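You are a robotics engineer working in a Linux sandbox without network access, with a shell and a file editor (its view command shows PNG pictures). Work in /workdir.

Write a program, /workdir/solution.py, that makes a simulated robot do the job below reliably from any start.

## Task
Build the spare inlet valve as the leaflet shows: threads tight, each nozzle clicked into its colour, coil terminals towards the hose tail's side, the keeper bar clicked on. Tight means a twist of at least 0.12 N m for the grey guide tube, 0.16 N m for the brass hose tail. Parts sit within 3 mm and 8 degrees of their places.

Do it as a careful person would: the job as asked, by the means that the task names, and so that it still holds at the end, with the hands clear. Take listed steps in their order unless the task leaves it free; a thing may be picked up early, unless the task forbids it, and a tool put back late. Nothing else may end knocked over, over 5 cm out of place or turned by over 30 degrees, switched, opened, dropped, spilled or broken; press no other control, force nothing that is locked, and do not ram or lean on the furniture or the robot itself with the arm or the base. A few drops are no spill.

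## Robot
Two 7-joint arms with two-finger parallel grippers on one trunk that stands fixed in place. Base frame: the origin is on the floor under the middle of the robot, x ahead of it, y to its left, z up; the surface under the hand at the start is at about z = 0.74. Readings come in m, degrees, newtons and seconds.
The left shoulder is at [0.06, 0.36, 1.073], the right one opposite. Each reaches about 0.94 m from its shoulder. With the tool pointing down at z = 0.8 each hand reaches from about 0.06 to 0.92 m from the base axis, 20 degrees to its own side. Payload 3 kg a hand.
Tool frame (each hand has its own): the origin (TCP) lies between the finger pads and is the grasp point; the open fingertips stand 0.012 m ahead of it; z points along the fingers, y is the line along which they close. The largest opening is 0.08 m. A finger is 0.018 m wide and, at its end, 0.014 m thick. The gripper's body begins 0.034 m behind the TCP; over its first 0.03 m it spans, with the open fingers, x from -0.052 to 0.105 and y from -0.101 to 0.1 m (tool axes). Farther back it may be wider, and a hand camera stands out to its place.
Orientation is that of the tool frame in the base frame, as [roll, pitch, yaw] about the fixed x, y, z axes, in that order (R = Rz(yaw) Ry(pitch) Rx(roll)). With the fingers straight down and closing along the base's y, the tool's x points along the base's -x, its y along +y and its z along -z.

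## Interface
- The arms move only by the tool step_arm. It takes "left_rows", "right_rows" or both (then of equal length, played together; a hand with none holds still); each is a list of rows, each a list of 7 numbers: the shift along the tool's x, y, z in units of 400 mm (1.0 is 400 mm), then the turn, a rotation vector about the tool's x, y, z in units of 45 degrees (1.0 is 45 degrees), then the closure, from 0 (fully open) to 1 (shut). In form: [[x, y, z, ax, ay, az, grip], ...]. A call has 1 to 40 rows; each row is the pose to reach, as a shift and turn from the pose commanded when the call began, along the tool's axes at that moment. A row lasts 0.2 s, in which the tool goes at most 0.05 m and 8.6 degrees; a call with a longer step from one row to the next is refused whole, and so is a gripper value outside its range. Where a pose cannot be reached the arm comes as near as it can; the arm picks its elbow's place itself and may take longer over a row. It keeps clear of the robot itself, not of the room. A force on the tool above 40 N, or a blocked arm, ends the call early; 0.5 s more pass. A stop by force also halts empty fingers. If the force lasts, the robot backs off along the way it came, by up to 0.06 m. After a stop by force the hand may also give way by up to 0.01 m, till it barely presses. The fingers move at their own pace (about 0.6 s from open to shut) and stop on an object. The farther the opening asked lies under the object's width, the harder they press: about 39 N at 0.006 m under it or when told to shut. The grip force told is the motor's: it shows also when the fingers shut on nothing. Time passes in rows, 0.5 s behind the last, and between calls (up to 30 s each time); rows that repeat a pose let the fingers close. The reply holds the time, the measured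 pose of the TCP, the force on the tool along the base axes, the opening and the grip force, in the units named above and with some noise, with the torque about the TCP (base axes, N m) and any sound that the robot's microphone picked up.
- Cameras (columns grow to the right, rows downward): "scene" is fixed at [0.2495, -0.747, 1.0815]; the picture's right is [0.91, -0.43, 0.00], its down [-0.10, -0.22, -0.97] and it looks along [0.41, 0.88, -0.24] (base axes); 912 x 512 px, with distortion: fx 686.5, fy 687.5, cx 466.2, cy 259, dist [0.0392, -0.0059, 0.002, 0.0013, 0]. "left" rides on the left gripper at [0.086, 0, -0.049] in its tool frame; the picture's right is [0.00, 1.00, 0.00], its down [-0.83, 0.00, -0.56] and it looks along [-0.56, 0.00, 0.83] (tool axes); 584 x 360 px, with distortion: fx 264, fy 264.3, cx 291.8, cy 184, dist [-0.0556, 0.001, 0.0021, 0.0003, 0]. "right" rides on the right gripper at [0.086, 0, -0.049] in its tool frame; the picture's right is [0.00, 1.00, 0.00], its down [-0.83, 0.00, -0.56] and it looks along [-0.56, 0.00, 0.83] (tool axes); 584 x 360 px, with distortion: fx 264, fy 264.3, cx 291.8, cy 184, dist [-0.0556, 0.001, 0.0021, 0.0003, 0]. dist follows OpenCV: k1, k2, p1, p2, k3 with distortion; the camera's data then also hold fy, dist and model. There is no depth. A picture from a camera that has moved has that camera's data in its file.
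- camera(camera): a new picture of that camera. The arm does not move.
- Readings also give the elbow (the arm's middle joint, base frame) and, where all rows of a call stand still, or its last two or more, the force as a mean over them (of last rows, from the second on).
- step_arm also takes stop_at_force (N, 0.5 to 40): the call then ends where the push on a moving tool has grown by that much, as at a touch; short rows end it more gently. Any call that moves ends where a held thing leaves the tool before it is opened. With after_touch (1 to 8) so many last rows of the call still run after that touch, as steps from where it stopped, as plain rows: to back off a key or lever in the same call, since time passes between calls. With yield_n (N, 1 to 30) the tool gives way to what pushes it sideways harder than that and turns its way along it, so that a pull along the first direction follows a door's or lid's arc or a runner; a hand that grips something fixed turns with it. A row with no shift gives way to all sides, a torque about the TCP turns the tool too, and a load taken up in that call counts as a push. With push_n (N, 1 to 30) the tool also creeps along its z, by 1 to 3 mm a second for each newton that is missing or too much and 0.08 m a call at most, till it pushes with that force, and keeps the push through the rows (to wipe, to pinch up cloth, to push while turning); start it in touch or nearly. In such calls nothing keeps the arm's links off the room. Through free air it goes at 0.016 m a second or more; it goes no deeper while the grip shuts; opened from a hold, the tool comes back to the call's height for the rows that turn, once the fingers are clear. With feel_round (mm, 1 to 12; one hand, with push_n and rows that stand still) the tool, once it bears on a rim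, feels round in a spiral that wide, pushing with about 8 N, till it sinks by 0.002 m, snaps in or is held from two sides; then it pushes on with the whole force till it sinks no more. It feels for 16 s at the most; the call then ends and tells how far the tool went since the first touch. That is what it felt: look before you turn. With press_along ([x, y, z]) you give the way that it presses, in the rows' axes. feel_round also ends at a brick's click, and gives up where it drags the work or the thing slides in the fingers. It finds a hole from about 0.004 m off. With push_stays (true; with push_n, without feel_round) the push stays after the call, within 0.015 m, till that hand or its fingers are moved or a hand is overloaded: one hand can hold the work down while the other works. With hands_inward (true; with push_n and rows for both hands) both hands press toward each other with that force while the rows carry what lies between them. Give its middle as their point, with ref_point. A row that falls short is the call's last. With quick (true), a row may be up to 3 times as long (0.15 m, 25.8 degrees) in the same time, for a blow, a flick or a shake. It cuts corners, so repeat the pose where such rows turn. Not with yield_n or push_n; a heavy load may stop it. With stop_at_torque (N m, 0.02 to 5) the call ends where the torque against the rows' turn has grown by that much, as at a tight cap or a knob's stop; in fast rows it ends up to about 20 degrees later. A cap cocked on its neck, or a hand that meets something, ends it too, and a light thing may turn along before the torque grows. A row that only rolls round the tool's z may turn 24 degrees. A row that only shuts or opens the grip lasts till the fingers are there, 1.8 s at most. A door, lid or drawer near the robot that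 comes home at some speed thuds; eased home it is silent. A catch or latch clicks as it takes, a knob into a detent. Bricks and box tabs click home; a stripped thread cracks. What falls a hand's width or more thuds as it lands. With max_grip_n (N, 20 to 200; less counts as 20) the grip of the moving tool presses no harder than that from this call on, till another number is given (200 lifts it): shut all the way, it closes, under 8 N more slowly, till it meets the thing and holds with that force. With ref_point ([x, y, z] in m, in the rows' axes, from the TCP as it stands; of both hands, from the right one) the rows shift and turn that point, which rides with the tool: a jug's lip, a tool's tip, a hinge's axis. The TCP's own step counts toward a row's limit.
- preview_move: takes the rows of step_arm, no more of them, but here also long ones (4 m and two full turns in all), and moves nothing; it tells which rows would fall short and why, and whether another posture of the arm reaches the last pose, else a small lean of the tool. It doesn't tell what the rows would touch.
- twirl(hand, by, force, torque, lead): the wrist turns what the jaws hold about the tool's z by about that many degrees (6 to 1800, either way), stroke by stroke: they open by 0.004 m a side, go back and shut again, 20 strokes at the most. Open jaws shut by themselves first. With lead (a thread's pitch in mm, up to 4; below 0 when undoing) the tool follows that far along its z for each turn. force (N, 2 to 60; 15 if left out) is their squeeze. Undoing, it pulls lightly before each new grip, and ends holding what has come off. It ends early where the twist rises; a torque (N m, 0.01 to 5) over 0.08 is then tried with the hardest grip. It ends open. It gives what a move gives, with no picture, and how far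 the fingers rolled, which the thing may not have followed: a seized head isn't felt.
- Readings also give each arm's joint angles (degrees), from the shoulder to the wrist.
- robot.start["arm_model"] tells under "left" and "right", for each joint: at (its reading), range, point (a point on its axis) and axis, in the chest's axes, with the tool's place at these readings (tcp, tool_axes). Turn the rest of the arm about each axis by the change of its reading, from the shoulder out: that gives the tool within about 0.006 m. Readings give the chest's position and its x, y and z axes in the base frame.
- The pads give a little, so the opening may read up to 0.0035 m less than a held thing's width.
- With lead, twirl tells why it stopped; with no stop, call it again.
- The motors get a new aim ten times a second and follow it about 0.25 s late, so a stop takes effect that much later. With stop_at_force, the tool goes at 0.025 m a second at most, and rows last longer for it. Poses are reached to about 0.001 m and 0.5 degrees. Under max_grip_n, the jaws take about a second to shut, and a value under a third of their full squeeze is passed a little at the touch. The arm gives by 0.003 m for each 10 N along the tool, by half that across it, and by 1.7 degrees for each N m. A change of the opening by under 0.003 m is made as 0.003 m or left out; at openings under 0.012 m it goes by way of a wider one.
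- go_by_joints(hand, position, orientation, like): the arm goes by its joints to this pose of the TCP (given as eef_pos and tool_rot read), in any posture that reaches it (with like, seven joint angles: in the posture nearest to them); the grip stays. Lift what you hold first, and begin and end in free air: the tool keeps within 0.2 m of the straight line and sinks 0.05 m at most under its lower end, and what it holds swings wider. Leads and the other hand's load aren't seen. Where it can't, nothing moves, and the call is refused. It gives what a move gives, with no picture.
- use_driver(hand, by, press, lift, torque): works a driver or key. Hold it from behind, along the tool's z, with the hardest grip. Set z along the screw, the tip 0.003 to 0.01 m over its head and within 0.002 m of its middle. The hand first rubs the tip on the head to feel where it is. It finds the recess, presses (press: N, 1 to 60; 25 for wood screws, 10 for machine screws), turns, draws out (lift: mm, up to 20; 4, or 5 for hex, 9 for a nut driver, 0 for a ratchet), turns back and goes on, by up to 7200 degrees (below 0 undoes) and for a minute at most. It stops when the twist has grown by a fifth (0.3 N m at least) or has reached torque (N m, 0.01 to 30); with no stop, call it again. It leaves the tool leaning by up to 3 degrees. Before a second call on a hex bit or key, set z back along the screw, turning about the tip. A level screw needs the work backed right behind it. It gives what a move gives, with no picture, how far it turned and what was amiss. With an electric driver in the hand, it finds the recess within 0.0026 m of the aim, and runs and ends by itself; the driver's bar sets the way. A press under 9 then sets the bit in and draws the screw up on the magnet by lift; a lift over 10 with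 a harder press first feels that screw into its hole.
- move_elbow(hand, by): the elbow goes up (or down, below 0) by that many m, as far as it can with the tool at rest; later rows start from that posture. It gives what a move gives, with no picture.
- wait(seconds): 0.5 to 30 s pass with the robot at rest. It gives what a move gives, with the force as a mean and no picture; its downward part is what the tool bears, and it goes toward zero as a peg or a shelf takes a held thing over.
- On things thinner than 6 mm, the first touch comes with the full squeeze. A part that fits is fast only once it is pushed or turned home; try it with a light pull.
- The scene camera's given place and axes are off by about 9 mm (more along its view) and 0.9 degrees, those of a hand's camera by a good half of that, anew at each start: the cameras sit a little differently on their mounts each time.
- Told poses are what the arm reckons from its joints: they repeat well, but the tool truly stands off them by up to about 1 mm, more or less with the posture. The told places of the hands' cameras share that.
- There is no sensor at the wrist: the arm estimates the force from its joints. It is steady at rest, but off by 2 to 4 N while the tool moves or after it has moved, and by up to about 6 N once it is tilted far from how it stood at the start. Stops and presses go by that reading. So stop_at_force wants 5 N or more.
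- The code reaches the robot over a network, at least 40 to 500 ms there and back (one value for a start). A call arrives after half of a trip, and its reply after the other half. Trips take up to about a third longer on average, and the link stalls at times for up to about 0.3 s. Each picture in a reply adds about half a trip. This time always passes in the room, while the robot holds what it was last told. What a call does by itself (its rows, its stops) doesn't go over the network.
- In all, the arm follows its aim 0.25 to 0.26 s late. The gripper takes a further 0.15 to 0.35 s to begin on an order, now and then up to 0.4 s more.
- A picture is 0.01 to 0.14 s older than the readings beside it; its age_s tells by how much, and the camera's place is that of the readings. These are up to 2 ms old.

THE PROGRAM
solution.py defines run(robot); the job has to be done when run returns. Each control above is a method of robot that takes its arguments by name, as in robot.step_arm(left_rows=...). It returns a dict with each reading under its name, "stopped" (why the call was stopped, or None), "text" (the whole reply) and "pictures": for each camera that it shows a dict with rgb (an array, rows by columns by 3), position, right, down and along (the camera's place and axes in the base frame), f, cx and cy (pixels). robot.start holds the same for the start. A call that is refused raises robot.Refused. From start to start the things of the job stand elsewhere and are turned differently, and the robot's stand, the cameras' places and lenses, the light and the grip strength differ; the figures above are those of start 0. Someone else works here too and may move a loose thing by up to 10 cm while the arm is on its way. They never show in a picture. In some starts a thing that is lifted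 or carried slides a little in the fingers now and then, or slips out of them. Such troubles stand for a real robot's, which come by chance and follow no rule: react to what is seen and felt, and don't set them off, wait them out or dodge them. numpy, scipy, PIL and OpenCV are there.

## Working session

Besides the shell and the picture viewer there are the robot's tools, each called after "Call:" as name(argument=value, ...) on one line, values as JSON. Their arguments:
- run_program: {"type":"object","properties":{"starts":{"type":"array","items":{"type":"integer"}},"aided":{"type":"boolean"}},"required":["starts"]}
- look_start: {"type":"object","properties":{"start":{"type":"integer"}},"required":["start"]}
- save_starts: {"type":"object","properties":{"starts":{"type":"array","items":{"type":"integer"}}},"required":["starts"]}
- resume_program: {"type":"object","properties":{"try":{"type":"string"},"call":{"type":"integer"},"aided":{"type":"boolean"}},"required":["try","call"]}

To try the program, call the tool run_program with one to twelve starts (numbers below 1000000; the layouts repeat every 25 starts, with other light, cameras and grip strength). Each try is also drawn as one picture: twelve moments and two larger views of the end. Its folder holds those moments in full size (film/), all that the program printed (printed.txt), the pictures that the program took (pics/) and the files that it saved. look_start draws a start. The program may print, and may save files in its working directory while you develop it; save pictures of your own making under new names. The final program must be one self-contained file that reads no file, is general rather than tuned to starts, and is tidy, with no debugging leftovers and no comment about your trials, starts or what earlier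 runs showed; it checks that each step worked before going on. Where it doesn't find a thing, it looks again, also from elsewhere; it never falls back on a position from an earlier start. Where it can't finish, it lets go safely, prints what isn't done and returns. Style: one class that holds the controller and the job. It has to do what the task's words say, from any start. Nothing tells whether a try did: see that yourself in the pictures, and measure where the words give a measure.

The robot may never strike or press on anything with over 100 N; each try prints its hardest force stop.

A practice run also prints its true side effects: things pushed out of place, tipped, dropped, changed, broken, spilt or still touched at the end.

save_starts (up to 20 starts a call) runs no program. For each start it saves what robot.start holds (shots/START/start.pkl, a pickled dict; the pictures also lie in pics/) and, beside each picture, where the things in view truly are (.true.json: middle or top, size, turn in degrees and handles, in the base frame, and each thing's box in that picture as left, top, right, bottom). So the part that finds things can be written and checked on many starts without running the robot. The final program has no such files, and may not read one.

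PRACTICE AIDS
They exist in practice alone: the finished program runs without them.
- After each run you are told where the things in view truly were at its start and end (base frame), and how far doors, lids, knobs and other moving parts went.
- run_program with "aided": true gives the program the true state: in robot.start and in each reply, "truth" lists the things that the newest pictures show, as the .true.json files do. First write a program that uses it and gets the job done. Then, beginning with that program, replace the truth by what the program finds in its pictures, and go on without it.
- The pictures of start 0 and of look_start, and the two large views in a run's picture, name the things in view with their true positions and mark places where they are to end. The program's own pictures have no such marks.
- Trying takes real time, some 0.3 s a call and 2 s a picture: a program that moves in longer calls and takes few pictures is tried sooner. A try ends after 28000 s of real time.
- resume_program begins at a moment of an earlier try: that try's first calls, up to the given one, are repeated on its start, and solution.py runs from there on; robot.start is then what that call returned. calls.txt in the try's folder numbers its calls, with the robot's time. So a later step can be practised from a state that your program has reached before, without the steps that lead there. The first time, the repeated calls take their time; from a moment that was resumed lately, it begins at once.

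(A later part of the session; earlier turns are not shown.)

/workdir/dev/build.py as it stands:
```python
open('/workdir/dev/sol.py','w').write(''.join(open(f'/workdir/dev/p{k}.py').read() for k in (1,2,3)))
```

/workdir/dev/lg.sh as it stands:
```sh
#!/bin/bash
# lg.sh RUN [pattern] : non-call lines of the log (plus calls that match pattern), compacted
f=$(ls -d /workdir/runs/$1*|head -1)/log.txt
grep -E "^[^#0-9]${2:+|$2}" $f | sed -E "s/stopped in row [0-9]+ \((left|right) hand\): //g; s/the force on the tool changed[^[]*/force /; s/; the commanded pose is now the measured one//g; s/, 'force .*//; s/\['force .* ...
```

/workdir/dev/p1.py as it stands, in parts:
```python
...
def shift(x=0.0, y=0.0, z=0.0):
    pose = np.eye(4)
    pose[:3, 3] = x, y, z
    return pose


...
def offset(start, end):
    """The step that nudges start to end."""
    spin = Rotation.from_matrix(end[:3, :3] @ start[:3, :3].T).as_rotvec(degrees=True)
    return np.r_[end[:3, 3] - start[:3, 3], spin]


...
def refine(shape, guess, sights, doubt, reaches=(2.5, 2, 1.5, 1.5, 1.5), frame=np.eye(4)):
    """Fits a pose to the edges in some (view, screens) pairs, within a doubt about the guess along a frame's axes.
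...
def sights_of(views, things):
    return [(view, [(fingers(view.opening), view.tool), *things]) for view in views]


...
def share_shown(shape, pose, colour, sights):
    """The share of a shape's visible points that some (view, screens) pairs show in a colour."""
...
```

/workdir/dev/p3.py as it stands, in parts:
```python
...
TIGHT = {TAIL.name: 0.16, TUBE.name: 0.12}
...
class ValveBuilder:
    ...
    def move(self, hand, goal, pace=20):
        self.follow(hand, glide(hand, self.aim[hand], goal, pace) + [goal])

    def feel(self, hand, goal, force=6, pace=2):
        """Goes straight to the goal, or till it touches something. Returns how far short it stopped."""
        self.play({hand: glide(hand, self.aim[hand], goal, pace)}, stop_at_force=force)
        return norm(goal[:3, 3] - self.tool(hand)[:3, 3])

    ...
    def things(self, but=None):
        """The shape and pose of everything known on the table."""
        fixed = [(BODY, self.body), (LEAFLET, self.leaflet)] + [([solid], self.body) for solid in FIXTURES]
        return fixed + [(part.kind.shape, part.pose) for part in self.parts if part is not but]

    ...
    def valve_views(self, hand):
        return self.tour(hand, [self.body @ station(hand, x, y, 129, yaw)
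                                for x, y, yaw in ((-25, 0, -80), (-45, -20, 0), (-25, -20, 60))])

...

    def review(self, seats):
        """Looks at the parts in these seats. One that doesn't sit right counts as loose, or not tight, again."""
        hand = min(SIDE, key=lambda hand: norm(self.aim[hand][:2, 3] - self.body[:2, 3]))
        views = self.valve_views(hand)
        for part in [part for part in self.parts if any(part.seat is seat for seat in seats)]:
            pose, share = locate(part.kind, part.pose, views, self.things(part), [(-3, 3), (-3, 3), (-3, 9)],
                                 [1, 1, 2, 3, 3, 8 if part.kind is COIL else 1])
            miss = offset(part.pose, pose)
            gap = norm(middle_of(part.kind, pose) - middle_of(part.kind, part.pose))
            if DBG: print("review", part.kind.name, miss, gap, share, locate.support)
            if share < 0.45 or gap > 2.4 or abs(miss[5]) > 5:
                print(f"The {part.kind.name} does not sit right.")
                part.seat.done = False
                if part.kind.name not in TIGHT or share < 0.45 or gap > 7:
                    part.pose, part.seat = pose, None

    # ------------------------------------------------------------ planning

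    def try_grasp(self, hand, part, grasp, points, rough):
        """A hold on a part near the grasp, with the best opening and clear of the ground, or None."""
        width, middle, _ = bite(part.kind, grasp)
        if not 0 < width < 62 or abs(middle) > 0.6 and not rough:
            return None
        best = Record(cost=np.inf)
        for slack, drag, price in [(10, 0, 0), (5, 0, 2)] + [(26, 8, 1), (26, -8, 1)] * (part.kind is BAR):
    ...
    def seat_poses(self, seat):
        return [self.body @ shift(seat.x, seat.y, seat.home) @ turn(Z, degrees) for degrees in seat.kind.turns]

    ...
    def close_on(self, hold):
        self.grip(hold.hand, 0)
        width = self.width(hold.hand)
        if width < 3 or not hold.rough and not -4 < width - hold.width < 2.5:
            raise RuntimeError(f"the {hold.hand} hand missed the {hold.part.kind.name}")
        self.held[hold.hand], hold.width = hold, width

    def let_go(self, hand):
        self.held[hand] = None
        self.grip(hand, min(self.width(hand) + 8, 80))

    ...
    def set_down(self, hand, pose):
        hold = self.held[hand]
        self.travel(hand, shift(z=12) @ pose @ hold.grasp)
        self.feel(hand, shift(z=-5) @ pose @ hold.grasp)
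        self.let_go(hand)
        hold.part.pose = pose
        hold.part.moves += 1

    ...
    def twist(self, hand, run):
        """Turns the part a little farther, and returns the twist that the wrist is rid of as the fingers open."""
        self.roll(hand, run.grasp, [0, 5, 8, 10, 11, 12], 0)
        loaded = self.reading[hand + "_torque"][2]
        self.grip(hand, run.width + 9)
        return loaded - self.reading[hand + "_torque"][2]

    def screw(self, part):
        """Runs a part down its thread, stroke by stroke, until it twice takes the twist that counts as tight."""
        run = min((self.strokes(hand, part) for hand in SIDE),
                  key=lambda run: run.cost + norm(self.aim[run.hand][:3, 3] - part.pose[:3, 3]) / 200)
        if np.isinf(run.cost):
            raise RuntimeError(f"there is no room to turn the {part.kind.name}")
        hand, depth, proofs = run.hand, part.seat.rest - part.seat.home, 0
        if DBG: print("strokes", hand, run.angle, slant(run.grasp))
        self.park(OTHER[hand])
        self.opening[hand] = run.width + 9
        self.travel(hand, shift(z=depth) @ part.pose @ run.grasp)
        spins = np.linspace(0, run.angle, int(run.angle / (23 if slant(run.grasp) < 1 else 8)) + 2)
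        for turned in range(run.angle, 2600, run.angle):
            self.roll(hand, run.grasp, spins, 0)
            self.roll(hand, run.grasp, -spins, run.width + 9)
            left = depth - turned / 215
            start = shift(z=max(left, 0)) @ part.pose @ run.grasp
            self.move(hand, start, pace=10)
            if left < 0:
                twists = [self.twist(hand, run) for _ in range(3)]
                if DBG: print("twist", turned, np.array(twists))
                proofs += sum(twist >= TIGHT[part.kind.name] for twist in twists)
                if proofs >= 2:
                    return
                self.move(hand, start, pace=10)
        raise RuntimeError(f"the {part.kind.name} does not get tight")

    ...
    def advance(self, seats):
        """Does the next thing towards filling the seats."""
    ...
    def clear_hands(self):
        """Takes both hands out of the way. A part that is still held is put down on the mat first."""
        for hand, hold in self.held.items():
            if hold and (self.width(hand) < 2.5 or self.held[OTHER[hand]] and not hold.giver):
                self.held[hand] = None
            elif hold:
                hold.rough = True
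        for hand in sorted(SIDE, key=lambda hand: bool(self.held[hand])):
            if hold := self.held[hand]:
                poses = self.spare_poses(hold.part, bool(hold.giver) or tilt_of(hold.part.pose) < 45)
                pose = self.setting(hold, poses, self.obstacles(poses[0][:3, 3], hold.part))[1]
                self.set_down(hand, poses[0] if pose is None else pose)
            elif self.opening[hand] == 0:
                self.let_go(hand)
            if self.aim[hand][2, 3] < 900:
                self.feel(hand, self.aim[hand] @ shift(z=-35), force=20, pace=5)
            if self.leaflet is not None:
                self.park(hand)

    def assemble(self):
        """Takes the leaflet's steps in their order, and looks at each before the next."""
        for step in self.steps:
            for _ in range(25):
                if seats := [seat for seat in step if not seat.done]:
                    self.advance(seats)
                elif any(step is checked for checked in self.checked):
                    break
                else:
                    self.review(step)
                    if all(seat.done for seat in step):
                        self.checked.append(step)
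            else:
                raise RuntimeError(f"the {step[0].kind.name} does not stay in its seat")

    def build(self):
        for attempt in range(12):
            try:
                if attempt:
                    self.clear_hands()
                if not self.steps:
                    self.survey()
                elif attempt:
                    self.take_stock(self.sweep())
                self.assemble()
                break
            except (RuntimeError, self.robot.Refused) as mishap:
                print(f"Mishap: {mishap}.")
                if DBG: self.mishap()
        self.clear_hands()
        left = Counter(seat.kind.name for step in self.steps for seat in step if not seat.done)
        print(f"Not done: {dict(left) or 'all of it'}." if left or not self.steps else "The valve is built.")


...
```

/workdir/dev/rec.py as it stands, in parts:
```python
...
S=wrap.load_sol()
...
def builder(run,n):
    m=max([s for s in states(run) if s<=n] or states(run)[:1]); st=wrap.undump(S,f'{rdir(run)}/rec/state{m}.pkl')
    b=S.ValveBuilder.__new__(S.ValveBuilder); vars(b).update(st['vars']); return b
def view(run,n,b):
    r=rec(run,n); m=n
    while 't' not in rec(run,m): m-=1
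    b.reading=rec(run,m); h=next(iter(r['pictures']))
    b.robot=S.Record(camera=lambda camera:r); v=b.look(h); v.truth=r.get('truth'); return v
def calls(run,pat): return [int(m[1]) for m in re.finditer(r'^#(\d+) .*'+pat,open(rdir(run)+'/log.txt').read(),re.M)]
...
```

```bash
cd /workdir/dev; python3 - <<'E'
s=open('p3.py').read()
old=s[s.index("    def review(self, seats):"):s.index("    # ------------------------------------------------------------ planning")]
new='''    def review(self, seats):
        """Measures the body anew and looks at the parts in these seats. One that doesn't sit right counts as loose."""
        hand = min(SIDE, key=lambda hand: norm(self.aim[hand][:2, 3] - self.body[:2, 3]))
        views, fitted = self.valve_views(hand), [part for part in self.parts if part.seat]
        body, support = refine(BODY, self.body, sights_of(views, self.things()[1:]), [1, 1, 0.01, 1e-3, 1e-3, 1])
        if DBG: print("review body", offset(self.body, body)[[0, 1, 5]], support)
        for part in fitted:
            part.pose = body @ inv(self.body) @ part.pose
        self.body = body
        for part in [part for part in fitted if any(part.seat is seat for seat in seats)]:
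            kind, sights = part.kind, sights_of(views, self.things(part))
            pose, support = refine([solid for solid in kind.shape if part.seat.home + solid.high[2] > 36], part.pose,
                                   sights, [1, 1, 2, 3, 3, 8 if kind is COIL else 1], (4, 3, 2.5, 2, 1.5, 1.5))
            share = share_shown(kind.shape, part.pose, kind.colour, sights)
            miss = offset(part.pose, pose)
            if DBG: print(kind.name[:4], miss, share, support)
            if share < 0.55 or norm(miss[:3]) > 2.8 or abs(miss[5]) > 6:
                part.seat.done = False
                if kind.name not in TIGHT or share < 0.4:
                    part.seat = None
                raise RuntimeError(f"the {kind.name} does not sit right")

'''
s=s.replace(old,new)
s=s.replace("if width < 3 or not hold.rough and not -4 < width - hold.width < 2.5:","if not max(3, 0 if hold.rough else hold.width - 4) < width < hold.width + 2.5:")
s=s.replace('''                self.set_down(hand, poses[0] if pose is None else pose)
''','''                try:
                    self.set_down(hand, poses[0] if pose is None else pose)
                except RuntimeError:
                    self.held[hand] = None
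                    self.feel(hand, shift(z=-100) @ self.aim[hand])
                    self.let_go(hand)
''')
old=s[s.index("            for _ in range(25):"):s.index("    def build(self):")]
new='''            for _ in range(25):
                if seats := [seat for seat in step if not seat.done]:
                    self.advance(seats)
            if not all(seat.done for seat in step):
                raise RuntimeError(f"a {step[0].kind.name} could not be brought to its seat")
            if not any(step is checked for checked in self.checked):
                self.review(step)
                self.checked.append(step)

'''
s=s.replace(old,new)
s=s.replace('''            if left < 0:
                twists''','''            if DBG and 0 <= left < 2.6: print("loose", turned, np.array([self.twist(hand, run) for _ in range(2)])); self.move(hand, start, pace=10)
            if left < 0:
                twists''')
open('p3.py','w').write(s)
E
cat > t_rev.py <<'E'
from rec import *
S.DBG=1
for run in sys.argv[1:]:
  C=calls(run,'valve_views>tour>look')[6:]
  for k in range(min(len(C)//3,3)):
    c=C[3*k:3*k+3]; b=builder(run,c[0]); V=[view(run,n,b) for n in c]
    step=next(s for s in b.steps if not all(q.done for q in s))
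    q=next(q for q in step if not q.done); p=next(p for p in b.parts if p.kind is q.kind and not p.seat); p.seat=q; p.pose=b.seat_poses(q)[0]
    b.valve_views=lambda h:V; print(run,c[0],b.body[:2,3],V[0].hand)
    try: b.review(step)
    except RuntimeError as e: print(e)
E
OMP_NUM_THREADS=1 python3 t_rev.py 014_start0 014_start1 014_start2 014_start3 | cut -c1-75 | grep -v "^[shp][tol][rsu]"
```

```text
014_start0 41 [708.21  59.72] left
review body [-0.18  0.51  0.23] 0.5494531943653724
014_start0 87 [708.21  59.72] left
review body [-0.29  0.65 -0.15] 0.5279662864842672
014_start0 147 [708.21  59.72] left
review body [-0.6   0.5   0.07] 0.4716020606084144
014_start1 41 [758.37 -40.02] right
review body [ 0.05 -0.12  0.15] 0.5433379675626964
014_start1 108 [758.37 -40.02] right
review body [0.52 0.44 0.15] 0.522951973299195
014_start1 189 [758.37 -40.02] left
review body [-0.24 -0.25  0.07] 0.477611724975283
014_start2 40 [657.8  -39.49] left
review body [ 0.26 -0.26  0.02] 0.5458126255489476
014_start2 87 [657.8  -39.49] left
review body [ 0.14 -0.09 -0.12] 0.5471573942043939
014_start2 157 [657.8  -39.49] left
review body [-0.   -0.63  0.11] 0.5393260800914861
014_start3 40 [657.7  110.13] left
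review body [-0.21  0.57  0.08] 0.5700648520753345
014_start3 86 [657.7  110.13] left
review body [-0.08  0.65 -0.11] 0.6002103281297767
014_start3 159 [657.7  110.13] right
review body [ 0.1  -0.21 -0.2 ] 0.5299662494897116
```

```bash
cd /workdir; cat dev/cfg.json; python3 dev/build.py && cd dev && python3 -c "import sol" && grep -n "def review" -A 24 p3.py | head -30; ls ../runs | tail -3
```

```text
{}
255:    def review(self, seats):
256-        """Measures the body anew and looks at the parts in these seats. One that doesn't sit right counts as loose."""
257-        hand = min(SIDE, key=lambda hand: norm(self.aim[hand][:2, 3] - self.body[:2, 3]))
258-        views, fitted = self.valve_views(hand), [part for part in self.parts if part.seat]
259-        body, support = refine(BODY, self.body, sights_of(views, self.things()[1:]), [1, 1, 0.01, 1e-3, 1e-3, 1])
260-        if DBG: print("review body", offset(self.body, body)[[0, 1, 5]], support)
261-        for part in fitted:
262-            part.pose = body @ inv(self.body) @ part.pose
263-        self.body = body
264-        for part in [part for part in fitted if any(part.seat is seat for seat in seats)]:
265-            kind, sights = part.kind, sights_of(views, self.things(part))
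266-            pose, support = refine([solid for solid in kind.shape if part.seat.home + solid.high[2] > 36], part.pose,
267-                                   sights, [1, 1, 2, 3, 3, 8 if kind is COIL else 1], (4, 3, 2.5, 2, 1.5, 1.5))
268-            share = share_shown(kind.shape, part.pose, kind.colour, sights)
269-            miss = offset(part.pose, pose)
270-            if DBG: print(kind.name[:4], miss, share, support)
271-            if share < 0.55 or norm(miss[:3]) > 2.8 or abs(miss[5]) > 6:
272-                part.seat.done = False
273-                if kind.name not in TIGHT or share < 0.4:
274-                    part.seat = None
275-                raise RuntimeError(f"the {kind.name} does not sit right")
276-
277-    # ------------------------------------------------------------ planning
278-
279-    def try_grasp(self, hand, part, grasp, points, rough):
014_start1
014_start2
014_start3
```

Call:
run_program(starts=[0,1,2,3,4,6], aided=true)

```text
start 0: the program ran to its end; ended at 1417 s after 689 calls; force stops 0; side effects: none; picture: runs/015_start0/film.png
truly, at the start (base frame, m): diaphragm plunger middle [0.752, 0.242, 0.764], turned -166.0 degrees; blue solenoid coil middle [0.616, -0.089, 0.766], turned -57.0 degrees; diaphragm plunger middle [0.549, -0.042, 0.764], turned -128.0 degrees; blue solenoid coil middle [0.718, -0.173, 0.766], turned -147.0 degrees; diaphragm plunger middle [0.546, 0.156, 0.764], turned 65.0 degrees; blue solenoid coil middle [0.697, -0.078, 0.766], turned 119.0 degrees; diaphragm plunger middle [0.686, 0.223, 0.764], turned -28.0 degrees; blue solenoid coil middle [0.626, -0.166, 0.766], turned -147.0 degrees; orange inlet strainer middle [0.551, 0.108, 0.765], turned 102.0 degrees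; grey guide tube middle [0.588, 0.295, 0.779], turned -90.0 degrees; red flow nozzle middle [0.518, -0.157, 0.747], turned 83.0 degrees; grey guide tube middle [0.648, 0.295, 0.779], turned -90.0 degrees; yellow flow nozzle middle [0.758, -0.276, 0.747], turned -159.0 degrees; grey guide tube middle [0.708, 0.295, 0.779], turned -90.0 degrees; green flow nozzle middle [0.827, -0.212, 0.747], turned -19.0 degrees; grey guide tube middle [0.831, 0.36, 0.753], turned 0.0 degrees
truly, at the end (base frame, m): blue solenoid coil middle [0.715, 0.086, 0.805], turned -89.0 degrees; blue solenoid coil middle [0.715, -0.019, 0.805], turned -91.0 degrees; blue solenoid coil middle [0.714, 0.138, 0.805], turned -90.0 degrees; blue solenoid coil middle [0.715, 0.033, 0.805], turned -91.0 degrees; grey guide tube middle [0.708, 0.086, 0.803], turned -120.0 degrees; red flow nozzle middle [0.668, 0.137, 0.786], turned 146.0 degrees; grey guide tube middle [0.708, 0.138, 0.803], turned -150.0 degrees; yellow flow nozzle middle [0.668, 0.085, 0.787], turned 1.0 degrees; grey guide tube middle [0.708, 0.034, 0.803], turned -120.0 degrees; green flow nozzle middle [0.668, 0.033, 0.787], turned 1.0 degrees; grey guide tube middle [0.708, -0.018, 0.803], turned -38.0 degrees; blue flow nozzle middle [0.668, -0.019, 0.787], turned 26.0 degrees; brass hose tail middle [0.76, 0.06, 0.794], turned -165.0 degrees; black keeper bar middle [0.708, 0.06, 0.825], turned -90.0 degrees
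mishaps 0 done 19 real 2314 MB 219

start 1: the program ran to its end; ended at 1774 s after 758 calls; force stops 0; side effects: none; picture: runs/015_start1/film.png
truly, at the start (base frame, m): diaphragm plunger middle [0.567, -0.053, 0.747], turned 78.0 degrees; blue solenoid coil middle [0.593, -0.284, 0.766], turned 71.0 degrees; diaphragm plunger middle [0.681, 0.03, 0.764], turned -139.0 degrees; blue solenoid coil middle [0.718, -0.176, 0.766], turned -2.0 degrees; diaphragm plunger middle [0.859, 0.14, 0.764], turned -146.0 degrees; blue solenoid coil middle [0.859, -0.284, 0.766], turned -64.0 degrees; diaphragm plunger middle [0.559, 0.081, 0.747], turned -48.0 degrees; blue solenoid coil middle [0.775, -0.177, 0.766], turned 176.0 degrees; orange inlet strainer middle [0.628, 0.081, 0.765], turned 121.0 degrees; grey guide tube middle [0.575, 0.263, 0.757], turned -76.0 degrees; red flow nozzle middle [0.733, -0.399, 0.747], turned -123.0 degrees; grey guide tube middle [0.698, 0.195, 0.779], turned -90.0 degrees; yellow flow nozzle middle [0.583, -0.334, 0.747], turned 5.0 degrees; grey guide tube middle [0.785, 0.213, 0.764], turned 30.0 degrees; green flow nozzle middle [0.888, -0.309, 0.747], turned -77.0 degrees; grey guide tube middle [0.845, 0.28, 0.758], turned -112.0 degrees
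truly, at the end (base frame, m): blue solenoid coil middle [0.593, -0.284, 0.766], turned 71.0 degrees; blue solenoid coil middle [0.718, -0.176, 0.766], turned -2.0 degrees; blue solenoid coil middle [0.859, -0.284, 0.766], turned -64.0 degrees; blue solenoid coil middle [0.775, -0.176, 0.766], turned 176.0 degrees; grey guide tube middle [0.758, -0.013, 0.803], turned -167.0 degrees; red flow nozzle middle [0.733, -0.399, 0.747], turned -123.0 degrees; grey guide tube middle [0.759, 0.039, 0.803], turned -90.0 degrees; grey guide tube middle [0.758, -0.065, 0.803], turned 2.0 degrees; grey guide tube middle [0.758, -0.117, 0.803], turned 5.0 degrees; blue flow nozzle middle [0.701, -0.364, 0.747], turned -162.0 degrees; brass hose tail middle [0.81, -0.04, 0.794], turned -59.0 degrees; black keeper bar middle [0.643, -0.04, 0.763], turned -90.0 degrees; inlet valve body middle [0.767, -0.039, 0.769], turned -90.0 degrees; inlet valve work board middle [0.728, -0.04, 0.751], turned -90.0 degrees; inlet valve leaflet middle [1.044, -0.039, 0.873], turned -99.0 degrees
mishaps 5 done 9 real 2837 MB 219

start 2: the program ran to its end; ended at 1562 s after 773 calls; force stops 1, the hardest at 40 N; side effects: none; picture: runs/015_start2/film.png
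truly, at the start (base frame, m): diaphragm plunger middle [0.789, -0.084, 0.747], turned 134.0 degrees; blue solenoid coil middle [0.505, -0.223, 0.766], turned -55.0 degrees; diaphragm plunger middle [0.494, 0.13, 0.764], turned 148.0 degrees; blue solenoid coil middle [0.602, -0.232, 0.766], turned 6.0 degrees; diaphragm plunger middle [0.507, -0.113, 0.764], turned -85.0 degrees; blue solenoid coil middle [0.686, -0.187, 0.766], turned -123.0 degrees; diaphragm plunger middle [0.683, 0.257, 0.764], turned 70.0 degrees; blue solenoid coil middle [0.462, -0.052, 0.754], turned 92.0 degrees; orange inlet strainer middle [0.498, 0.017, 0.765], turned -114.0 degrees; grey guide tube middle [0.763, 0.08, 0.757], turned 50.0 degrees; red flow nozzle middle [0.775, -0.302, 0.747], turned -6.0 degrees; grey guide tube middle [0.598, 0.195, 0.779], turned -90.0 degrees; yellow flow nozzle middle [0.634, -0.366, 0.747], turned -62.0 degrees; grey guide tube middle [0.658, 0.195, 0.779], turned -90.0 degrees; green flow nozzle middle [0.678, -0.348, 0.758], turned 87.0 degrees; grey guide tube middle [0.806, 0.231, 0.753], turned 100.0 degrees
truly, at the end (base frame, m): blue solenoid coil middle [0.664, -0.065, 0.805], turned -89.0 degrees; blue solenoid coil middle [0.665, -0.013, 0.805], turned -89.0 degrees; blue solenoid coil middle [0.664, 0.039, 0.805], turned -90.0 degrees; blue solenoid coil middle [0.664, -0.117, 0.805], turned -89.0 degrees; grey guide tube middle [0.658, -0.118, 0.803], turned 42.0 degrees; red flow nozzle middle [0.618, 0.038, 0.786], turned -16.0 degrees; grey guide tube middle [0.658, -0.014, 0.803], turned -105.0 degrees; yellow flow nozzle middle [0.618, -0.013, 0.787], turned 74.0 degrees; grey guide tube middle [0.658, 0.038, 0.803],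 turned -150.0 degrees; green flow nozzle middle [0.617, -0.066, 0.787], turned -38.0 degrees; grey guide tube middle [0.658, -0.066, 0.803], turned 6.0 degrees; blue flow nozzle middle [0.617, -0.118, 0.787], turned 76.0 degrees; brass hose tail middle [0.71, -0.04, 0.794], turned -78.0 degrees; black keeper bar middle [0.658, -0.04, 0.825], turned -90.0 degrees
mishaps 3 done 19 real 2336 MB 220

start 3: the program ran to its end; ended at 2023 s after 998 calls; force stops 2, the hardest at 118 N; side effects: valve body is still touched; valve jet2 is still touched; picture: runs/015_start3/film.png
truly, at the start (base frame, m): diaphragm plunger middle [0.534, 0.297, 0.764], turned 56.0 degrees; blue solenoid coil middle [0.515, -0.094, 0.766], turned 48.0 degrees; diaphragm plunger middle [0.598, 0.27, 0.764], turned -90.0 degrees; blue solenoid coil middle [0.677, -0.038, 0.766], turned 106.0 degrees; diaphragm plunger middle [0.796, 0.174, 0.747], turned 41.0 degrees; blue solenoid coil middle [0.47, -0.024, 0.758], turned 95.0 degrees; diaphragm plunger middle [0.725, 0.333, 0.764], turned -113.0 degrees; blue solenoid coil middle [0.764, -0.141, 0.766], turned -73.0 degrees; orange inlet strainer middle [0.566, 0.254, 0.765], turned 179.0 degrees; grey guide tube middle [0.503, 0.392, 0.758], turned 87.0 degrees; red flow nozzle middle [0.626, -0.186, 0.758], turned 167.0 degrees; grey guide tube middle [0.629, 0.429, 0.758], turned 99.0 degrees; yellow flow nozzle middle [0.711, -0.187, 0.758], turned -146.0 degrees; grey guide tube middle [0.658, 0.345, 0.779], turned -90.0 degrees; green flow nozzle middle [0.673, -0.216, 0.747], turned 124.0 degrees; grey guide tube middle [0.753, 0.371, 0.758], turned -98.0 degrees
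truly, at the end (base frame, m): blue solenoid coil middle [0.521, -0.087, 0.766], turned 48.0 degrees; blue solenoid coil middle [0.697, -0.058, 0.766], turned 123.0 degrees; blue solenoid coil middle [0.476, -0.022, 0.755], turned 95.0 degrees; blue solenoid coil middle [0.771, -0.134, 0.766], turned -72.0 degrees; grey guide tube middle [0.603, 0.041, 0.804], turned -47.0 degrees; red flow nozzle middle [0.595, -0.029, 0.761], turned -89.0 degrees; grey guide tube middle [0.589, 0.091, 0.804], turned 44.0 degrees; yellow flow nozzle middle [0.551, 0.08, 0.787], turned 28.0 degrees; grey guide tube middle [0.575, 0.141, 0.804], turned -75.0 degrees; green flow nozzle middle [0.564, 0.03, 0.787], turned 43.0 degrees; grey guide tube middle [0.616, -0.01, 0.804], turned -119.0 degrees; blue flow nozzle middle [0.578, -0.02, 0.787], turned 31.0 degrees; brass hose tail middle [0.646, 0.079, 0.795], turned -24.0 degrees; black keeper bar middle [0.516, 0.114, 0.755], turned -91.0 degrees; inlet valve body middle [0.604, 0.068, 0.769], turned -75.0 degrees; inlet valve work board middle [0.634, 0.117, 0.751], turned -90.0 degrees
mishaps 5 done 12 real 3161 MB 316

start 4: the program ran to its end; ended at 737 s after 307 calls; force stops 0; side effects: valve body is still touched; picture: runs/015_start4/film.png
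truly, at the start (base frame, m): diaphragm plunger middle [0.654, 0.126, 0.764], turned -143.0 degrees; blue solenoid coil middle [0.522, -0.204, 0.766], turned -110.0 degrees; diaphragm plunger middle [0.722, 0.131, 0.764], turned 44.0 degrees; blue solenoid coil middle [0.621, -0.275, 0.766], turned 90.0 degrees; diaphragm plunger middle [0.457, 0.012, 0.747], turned -117.0 degrees; blue solenoid coil middle [0.762, -0.264, 0.766], turned -6.0 degrees; diaphragm plunger middle [0.76, 0.034, 0.764], turned 47.0 degrees; blue solenoid coil middle [0.738, -0.191, 0.766], turned 64.0 degrees; orange inlet strainer middle [0.501, 0.099, 0.765], turned -32.0 degrees; grey guide tube middle [0.538, 0.195, 0.779], turned -90.0 degrees; red flow nozzle middle [0.741, -0.379, 0.747], turned -107.0 degrees; grey guide tube middle [0.598, 0.195, 0.779], turned -90.0 degrees; yellow flow nozzle middle [0.716, -0.31, 0.758], turned -128.0 degrees; grey guide tube middle [0.614, 0.242, 0.764], turned 4.0 degrees; green flow nozzle middle [0.581, -0.37, 0.747], turned 144.0 degrees; grey guide tube middle [0.749, 0.326, 0.753], turned 155.0 degrees
truly, at the end (base frame, m): diaphragm plunger middle [0.524, 0.111, 0.764], turned 76.0 degrees; blue solenoid coil middle [0.522, -0.204, 0.766], turned -110.0 degrees; diaphragm plunger middle [0.659, -0.066, 0.797], turned 28.0 degrees; blue solenoid coil middle [0.621, -0.275, 0.766], turned 90.0 degrees; diaphragm plunger middle [0.658, -0.117, 0.794], turned -107.0 degrees; blue solenoid coil middle [0.762, -0.264, 0.766], turned -6.0 degrees; diaphragm plunger middle [0.653, 0.029, 0.802], turned -10.0 degrees; blue solenoid coil middle [0.738, -0.191, 0.766], turned 64.0 degrees; orange inlet strainer middle [0.712, -0.04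, 0.794], turned -79.0 degrees; grey guide tube middle [0.538, 0.195, 0.779], turned -90.0 degrees; red flow nozzle middle [0.741, -0.379, 0.747], turned -107.0 degrees; grey guide tube middle [0.598, 0.195, 0.779], turned -90.0 degrees; yellow flow nozzle middle [0.716, -0.31, 0.758], turned -128.0 degrees; grey guide tube middle [0.614, 0.242, 0.764], turned 4.0 degrees; green flow nozzle middle [0.581, -0.37, 0.747], turned 144.0 degrees; grey guide tube middle [0.749, 0.326, 0.753], turned 155.0 degrees
mishaps 5 done 5 real 1091 MB 215

start 6: the program ran to its end; ended at 1726 s after 847 calls; force stops 0; side effects: valve jet1 is still touched; picture: runs/015_start6/film.png
truly, at the start (base frame, m): diaphragm plunger middle [0.546, 0.309, 0.764], turned 174.0 degrees; blue solenoid coil middle [0.546, -0.094, 0.766], turned 149.0 degrees; diaphragm plunger middle [0.711, 0.236, 0.764], turned 47.0 degrees; blue solenoid coil middle [0.661, -0.079, 0.766], turned 118.0 degrees; diaphragm plunger middle [0.643, 0.284, 0.764], turned -139.0 degrees; blue solenoid coil middle [0.753, -0.138, 0.766], turned -45.0 degrees; diaphragm plunger middle [0.546, 0.199, 0.764], turned -111.0 degrees; blue solenoid coil middle [0.828, -0.037, 0.76], turned -164.0 degrees; orange inlet strainer middle [0.589, 0.284, 0.765], turned -56.0 degrees; grey guide tube middle [0.544, 0.149, 0.757], turned 120.0 degrees; red flow nozzle middle [0.736, -0.293, 0.747], turned -122.0 degrees; grey guide tube middle [0.685, 0.354, 0.764], turned -92.0 degrees; yellow flow nozzle middle [0.573, -0.246, 0.758], turned 88.0 degrees; grey guide tube middle [0.708, 0.295, 0.779], turned -90.0 degrees; green flow nozzle middle [0.608, -0.237, 0.758], turned 32.0 degrees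; grey guide tube middle [0.868, 0.311, 0.753], turned -98.0 degrees
truly, at the end (base frame, m): blue solenoid coil middle [0.545, -0.094, 0.766], turned 149.0 degrees; blue solenoid coil middle [0.661, -0.079, 0.766], turned 118.0 degrees; blue solenoid coil middle [0.753, -0.139, 0.766], turned -45.0 degrees; blue solenoid coil middle [0.829, -0.037, 0.76], turned -163.0 degrees; grey guide tube middle [0.874, 0.385, 0.792], turned -175.0 degrees; red flow nozzle middle [0.967, 0.323, 0.776], turned -158.0 degrees; grey guide tube middle [0.904, 0.342, 0.792], turned -132.0 degrees; yellow flow nozzle middle [0.669, 0.086, 0.805], turned 45.0 degrees; grey guide tube middle [0.935, 0.3, 0.792], turned 65.0 degrees; green flow nozzle middle [0.608, -0.237, 0.758], turned 32.0 degrees; blue flow nozzle middle [0.761, -0.228, 0.758], turned 92.0 degrees; brass hose tail middle [0.847, 0.333, 0.783], turned 50.0 degrees; black keeper bar middle [0.593, 0.06, 0.763], turned -90.0 degrees; inlet valve work board middle [0.678, 0.06, 0.751], turned -90.0 degrees; inlet valve leaflet middle [0.998, 0.034, 0.873], turned -83.0 degrees; inlet valve body middle [0.882, 0.359, 0.758], turned 125.0 degrees
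mishaps 5 done 11 real 2566 MB 216
```

```bash
cd /workdir; dev/lg.sh 015_start0 | sed -E 's/\| inspect [^|]*\[\] //; s/ \| in hand \[[^]]*\]//' | cut -c1-330
```

```text
 | leaflet 48.72 | body right [708.3 59.5 751.2] 0.53 | body left [707.9 59.7 751.1] 0.51 | [0.8 0.9 0.8 0.8] [0 0 0 0.] | missing []
= strainer state26 | route strainer [551.0 107.8 751.1] 0.0 0.6 left seat 0.9 0.43 | foot 21.5 22 | foot 21.5 22
review body [-0.2 0.2 -0.0] 0.54 | stra [-0.1 0.1 -1.6 -0.0 1.5 0] 0.7 0.55
= hose tail state44 | route hose tail [618.4 344.7 751.1] 0.0 0.2 left seat 0.9 0.25 | foot 28.5 29 | foot 28.5 23.3 | strokes left 180 0.0 | loose 720 [0.0 -0.0] | loose 900 [0.0 0.0] | loose 1080 [0.0 0.2] | twist 1260 [0.0 0.4 0.2]
review body [-0.0 0.0 -0.2] 0.54 | hose [-0.3 0.0 -0.3 0.3 0.9 0] 0.7 0.35
= plunger state106 | route plunger [548.8 -42.0 751.1] 0.0 0.3 left seat 1.0 0.38 | foot 28.9 28 | foot 28.9 28
= plunger state118 | route plunger [685.7 222.8 751.1] 0.0 0.3 left seat 1.0 0.34 | foot 27.8 28 | foot 27.8 28
= plunger state130 | route plunger [546.0 155.9 751.2] 0.0 0.2 left seat 0.9 0.35 | foot 28.4 28 | foot 28.4 28
= plunger state142 | route plunger [751.8 242.0 751.1] 0.0 0.2 left seat 0.9 0.32 | foot 28.5 28 | foot 28.5 28
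review body [0.1 0.0 0.0] 0.51 | plun [-0.2 -0.0 -0.7 -0.3 1.0 0] 0.8 0.38 | plun [-0.3 -0.2 -0.7 -1.8 0.5 0] 0.8 0.39 | plun [-0.4 0.0 -1.1 0.7 0.0 0] 0.8 0.41 | plun [-0.2 -0.2 -0.8 -1.0 -0.5 0] 0.8 0.41
= guide tube state160 | route guide tube [647.4 294.8 751.0] 0.0 0.3 left seat 0.8 0.27 | foot 35.6 28.5 | foot 28.5 28.5 | foot 28.5 24.3 | strokes left 180 0.0 | loose 360 [-0.0 0.0] | loose 540 [0.0 0.0] | loose 720 [0.1 0.1] | loose 900 [0.0 0.2] | twist 1080 [0.1 0.3 0.2]
= guide tube state219 | route guide tube [587.5 295.1 751.1] 0.0 0.3 left seat 0.9 0.2 | foot 28.1 28.5 | foot 28.1 24.3 | strokes left 180 0.0 | loose 360 [0.0 0] | loose 540 [0.0 -0.0] | loose 720 [0.1 -0.0] | loose 900 [0.3 0.2] | twist 1080 [0.1 0.0 0.3] | twist 1260 [0.1 0.2 0.3]
= guide tube state286 | route guide tube [707.4 295.1 751.1] 0.0 0.3 left seat 0.9 0.22 | foot 28.3 28.5 | foot 28.3 24.3 | strokes left 180 0.0 | loose 360 [0.0 0.0] | loose 540 [0.0 0.0] | loose 720 [0.1 -0.0] | loose 900 [0.2 -0.0] | twist 1080 [0.1 0.1 0.4]
= guide tube state343 | route guide tube [827.2 386.7 761.7] 106.4 1.8 left handover seat | handover [669.8 240.2 822.0] [-7.6 0.7 -2.6 -0.1 0.9 -0.5] 0.8 0.12 0.9 0.21 | foot 41.7 28.5 | foot 40.0 28.5 | in hand [-0.7 -0.1 -1.5 -0.0 -3.6 0] 0.9 0.29 | foot 35.4 28.5 | foot 26.8 28.5 | foot 26.8 24.3 | strokes right 180 0.0 | lo
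review body [0.1 -0.2 0.0] 0.58 | guid [-0.2 0.0 -0.2 -0.5 0.5 0] 0.8 0.45 | guid [-0.1 0 -0.0 -0.1 -0.1 0] 0.8 0.45 | guid [-0.2 -0.0 -0.2 0.4 0.3 0] 0.8 0.44 | guid [-0.3 0.0 -0.0 0.4 0.3 0] 0.8 0.38
= red nozzle state427 | route yellow nozzle [749.2 -279.6 747.9] 92.3 1.4 right handover seat | handover [626.7 -149.7 805.2] [1.0 0.1 0.2 0.0 -1.0 0.4] 0.9 0.61 0.9 0.51 | foot 30.2 31 | foot 25.1 25.5
= red nozzle state460 | route green nozzle [835.6 -214.9 747.2] 90.1 4.2 right handover seat | handover [627.1 -150.0 800.1] [1.1 0.4 -0.2 -0.1 1.2 0.9] 0.9 0.39 0.9 0.22 | foot 31.6 31 | foot 24.8 25.5
= red nozzle state499 | route red nozzle [527.6 -158.8 747.3] 90.4 14.9 left rough 
= red nozzle state510 | route red nozzle [561.6 195.7 758.2] 90.1 5.4 left handover seat | handover [629.4 269.7 802.5] [0.7 0 0 0.0 2.3 -1.1] 0.9 0.47 0.9 0.42 | foot 30.7 31 | foot 24.7 25.5
= blue nozzle state545 | route blue nozzle [614.8 -225.9 758.0] 89.0 20.2 right rough 
= blue nozzle state556 | route blue nozzle [564.8 209.0 758.8] 91.9 4.0 left handover seat | handover [630.2 270.5 800.4] [0.3 -0.4 0.3 -0.0 0.1 0.2] 0.9 0.49 0.9 0.41 | foot 30.9 31 | foot 25.0 25.5
review body [0.0 0.1 0.2] 0.46 | blue [0.3 -0.3 -0.0 -0.1 0.2 0] 0.8 0.55 | yell [0.1 -0.0 0.0 0.2 -1.5 0] 0.9 0.66 | red [0.6 0.0 -0.0 0.1 -0.7 0] 0.8 0.55 | gree [0.3 -0.2 -0.2 -0.7 0.7 0] 0.8 0.61
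= coil state600 | inspect 0.9 0.4 [0.2 0.3 -0.1 0 0 0.4] [0, np.float32(0.3839744)] | route coil [703.0 -74.9 751.1] 0.0 2.2 left seat 0.8 0.5 | foot 57.5 39.3 | foot 39.4 39.3 | foot 39.4 39.3
= coil state616 | inspect 0.9 0.5 [-0.1 0.1 -0.0 0 0 18.9] [0, 0] | route coil [609.8 -92.1 751.1] 0.0 1.8 left seat 0.8 0.38 | foot 39.3 39.3 | foot 39.3 39.3
= coil state629 | inspect 0.9 0.4 [-0.1 0.4 -0.0 0 0 0.4] [np.float32(0.32543087), np.float32(0.34011644)] | route coil [621.8 -159.8 751.1] 0.0 1.6 left seat 0.8 0.3 | foot 39.2 39.3 | foot 39.2 39.3
= coil state641 | inspect 0.9 0.4 [0.0 0.0 -0.1 0 0 0.1] [np.float32(0.38687795), 0] | route coil [713.8 -167.6 751.0] 0.0 2.1 right seat 0.8 0.33 | foot 39.0 39.3 | foot 39.0 39.3
review body [0.0 -0.5 0.1] 0.43 | coil [-0.0 0.0 0.5 0.0 -0.9 -0.2] 0.7 0.53 | coil [0.6 -0.0 0.4 0.2 -1.3 0.3] 0.7 0.53 | coil [0.2 -0.0 0.4 -0.0 -0.9 -0.9] 0.8 0.54 | coil [0.3 -0.2 0.4 -0.3 -0.9 -0.7] 0.7 0.54
= keeper bar state661 | route keeper bar [592.8 59.6 759.2] 0.0 2.5 right seat 0.8 0.36 | foot 70.1 74 | foot 68.6 69.5
review body [0.0 -0.0 0.0] 0.44 | keep [-0.0 0.0 0.1 -0.0 0.8 -0.0] 0.7 0.42
The valve is built.
end 689 1417.3 2313.52
```

View /workdir/runs/015_start0/film.png

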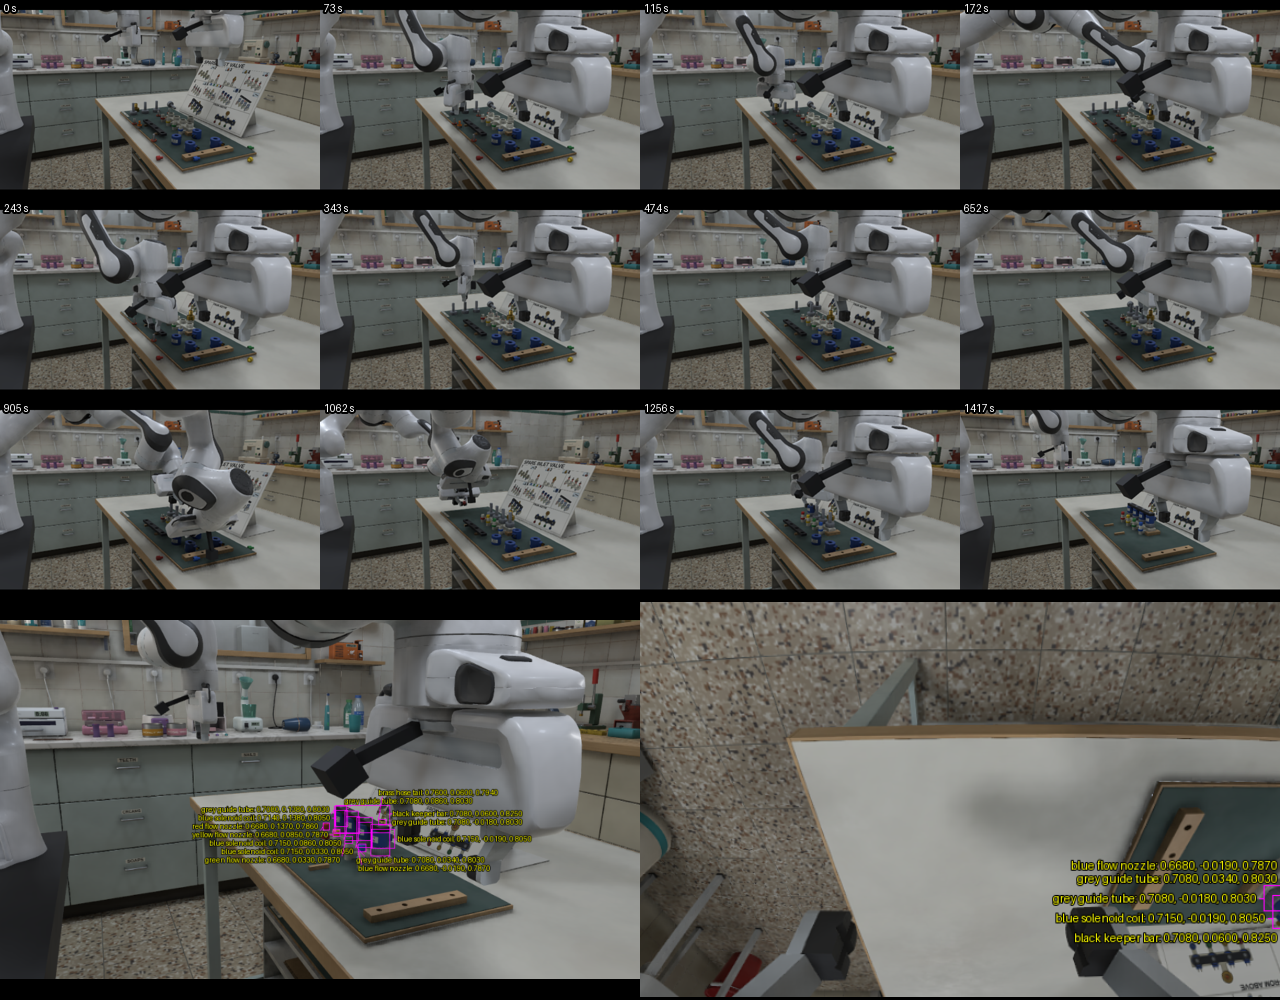

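```bash
cd /workdir; cat > dev/lm.sh <<'E'
#!/bin/bash
# lm.sh RUN : only the steps that ended in a mishap or needed a second try
W=400 /workdir/dev/lg.sh $1 | sed -E 's/ \| (loose|twist|strokes) [^|]*//g; s/np.float32//g' | awk '{l[NR]=$0} END{for(i=1;i<=NR;i++) if(l[i]~/^Mis|^end|^The|^Not|Traceback/||l[i+1]~/^Mis/||gsub(/in hand/,"in hand",l[i])>1) print l[i]}' | cut -c1-${C:-520}
E
chmod +x dev/lm.sh; for k in 1 2 4; do echo "--- $k"; dev/lm.sh 015_start$k; done
```

```text
--- 1
review body [0.1 0.0 -0.0] 0.52 | guid [0.0 0.1 0.0 -0.6 -0.2 0] 0.6 0.46 | guid [-0.0 0.0 -0.1 -0.3 0.2 0] 0.6 0.4 | guid [-0.2 -0.2 0.1 -0.2 0.1 0] 0.6 0.44 | guid [-0.4 0.2 0.4 0.5 0.1 0] 0.5 0.4
Mishap: the guide tube does not sit right. | MISHAP at 492 | missing []
review body [-0.0 0.0 -0.0] 0.51 | guid [-0.0 0.0 -0.0 -0.6 -0.1 0] 0.6 0.44 | guid [-0.0 -0.0 -0.1 -0.4 0.1 0] 0.5 0.42 | guid [-0.3 -0.2 0.1 -0.0 0.2 0] 0.6 0.41 | guid [-0.6 0.0 0.7 -0.2 0.2 0] 0.5 0.39
Mishap: the guide tube does not sit right. | MISHAP at 559 | missing []
review body [-0.1 0.1 -0.0] 0.54 | guid [-0.2 0.1 0 -0.5 0.1 0] 0.6 0.46 | guid [-0.0 0.0 -0.0 -0.2 0.2 0] 0.6 0.43 | guid [-0.2 -0.0 0.0 0.1 0.2 0] 0.6 0.42 | guid [-0.4 0.0 0.4 0.3 0.3 0] 0.5 0.41
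Mishap: the guide tube does not sit right. | MISHAP at 625 | missing []
review body [0.1 -0.1 -0.0] 0.51 | guid [-0.1 0.1 0.0 -0.6 0.0 0] 0.6 0.44 | guid [0.1 0 -0.1 -0.3 0.1 0] 0.6 0.41 | guid [-0.2 -0.2 0.0 0.0 0.4 0] 0.6 0.42 | guid [-0.5 0.1 0.7 0.0 0.3 0] 0.5 0.38
Mishap: the guide tube does not sit right. | MISHAP at 692 | missing []
review body [-0.2 -0.1 -0.1] 0.54 | guid [-0.0 0.2 -0.2 -0.4 0.0 0] 0.7 0.43 | guid [0.0 0.1 -0.3 -0.1 0.3 0] 0.5 0.42 | guid [-0.1 -0.0 -0.0 0.2 0.2 0] 0.6 0.43 | guid [-0.4 0.2 0.6 0.1 0.3 0] 0.5 0.38
Mishap: the guide tube does not sit right. | MISHAP at 758
end 758 1773.5 2836.68
--- 2
= yellow nozzle state479 | inspect 0.9 0.6 [0.1 -0.1 0.4 -0.6 1.2 1.3] [] | route yellow nozzle [625 -369.7 747.4] 92.0 5.3 right handover seat
Mishap: the right hand met something on its way to the yellow nozzle. | MISHAP at 486 | missing []
= yellow nozzle state576 | inspect 0.9 0.5 [0.4 -0.1 -0.0 0.0 -0.0 1.1] [] | route yellow nozzle [625.1 -369.5 747.0] 91.0 15.5 right handover seat
Mishap: the right hand met something on its way to the yellow nozzle. | MISHAP at 585 | missing []
= yellow nozzle state599 | inspect 0.9 0.6 [0.0 -0.2 0.3 -0.5 0.9 1.7] [] | route yellow nozzle [624.8 -369.8 747.4] 91.9 18.0 right rough 
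Mishap: the right hand met something on its way to the yellow nozzle. | MISHAP at 606 | missing []
The valve is built.
end 773 1561.5 2335.54
--- 4
review body [0.2 0.1 0.0] 0.2 | plun [-0.5 0.8 -0.6 2.2 1.6 0] 0.7 0.39 | plun [0.1 -0.4 0.5 -0.1 -1.4 0] 0.0 0.21
Mishap: the plunger does not sit right. | MISHAP at 188 | missing []
= plunger state203 | inspect 0.9 0.3 [-0.4 -1.8 -0.5 -14.9 8.9 6.0] [] | route plunger [663.8 39.1 799.9] 84.0 1.4 left handover seat
Mishap: the left hand missed the plunger. | MISHAP at 212 | missing []
= plunger state227 | inspect 0.8 0.4 [0.8 -0.3 0.4 -0.9 0.7 -0.0] [] | route plunger [662.8 39.8 800.2] 84.0 8.4 left handover seat
Mishap: the left hand missed the plunger. | MISHAP at 235 | missing []
= plunger state250 | inspect 0.9 0.4 [1.1 -2.3 -3.1 -2.8 -0.6 -6.0] [] | route plunger [661.6 39.2 799.6] 82.2 14.1 left handover seat
Mishap: the left hand missed the plunger. | MISHAP at 261 | missing []
= plunger state301 | inspect 0.9 0.5 [0.1 -0.6 0.4 -1.3 1.3 0.6] [] | route plunger [661.3 39.7 799.9] 81.6 14.2 right rough 
Mishap: the right hand met something on its way to the plunger. | MISHAP at 307
end 307 736.5 1090.66
```

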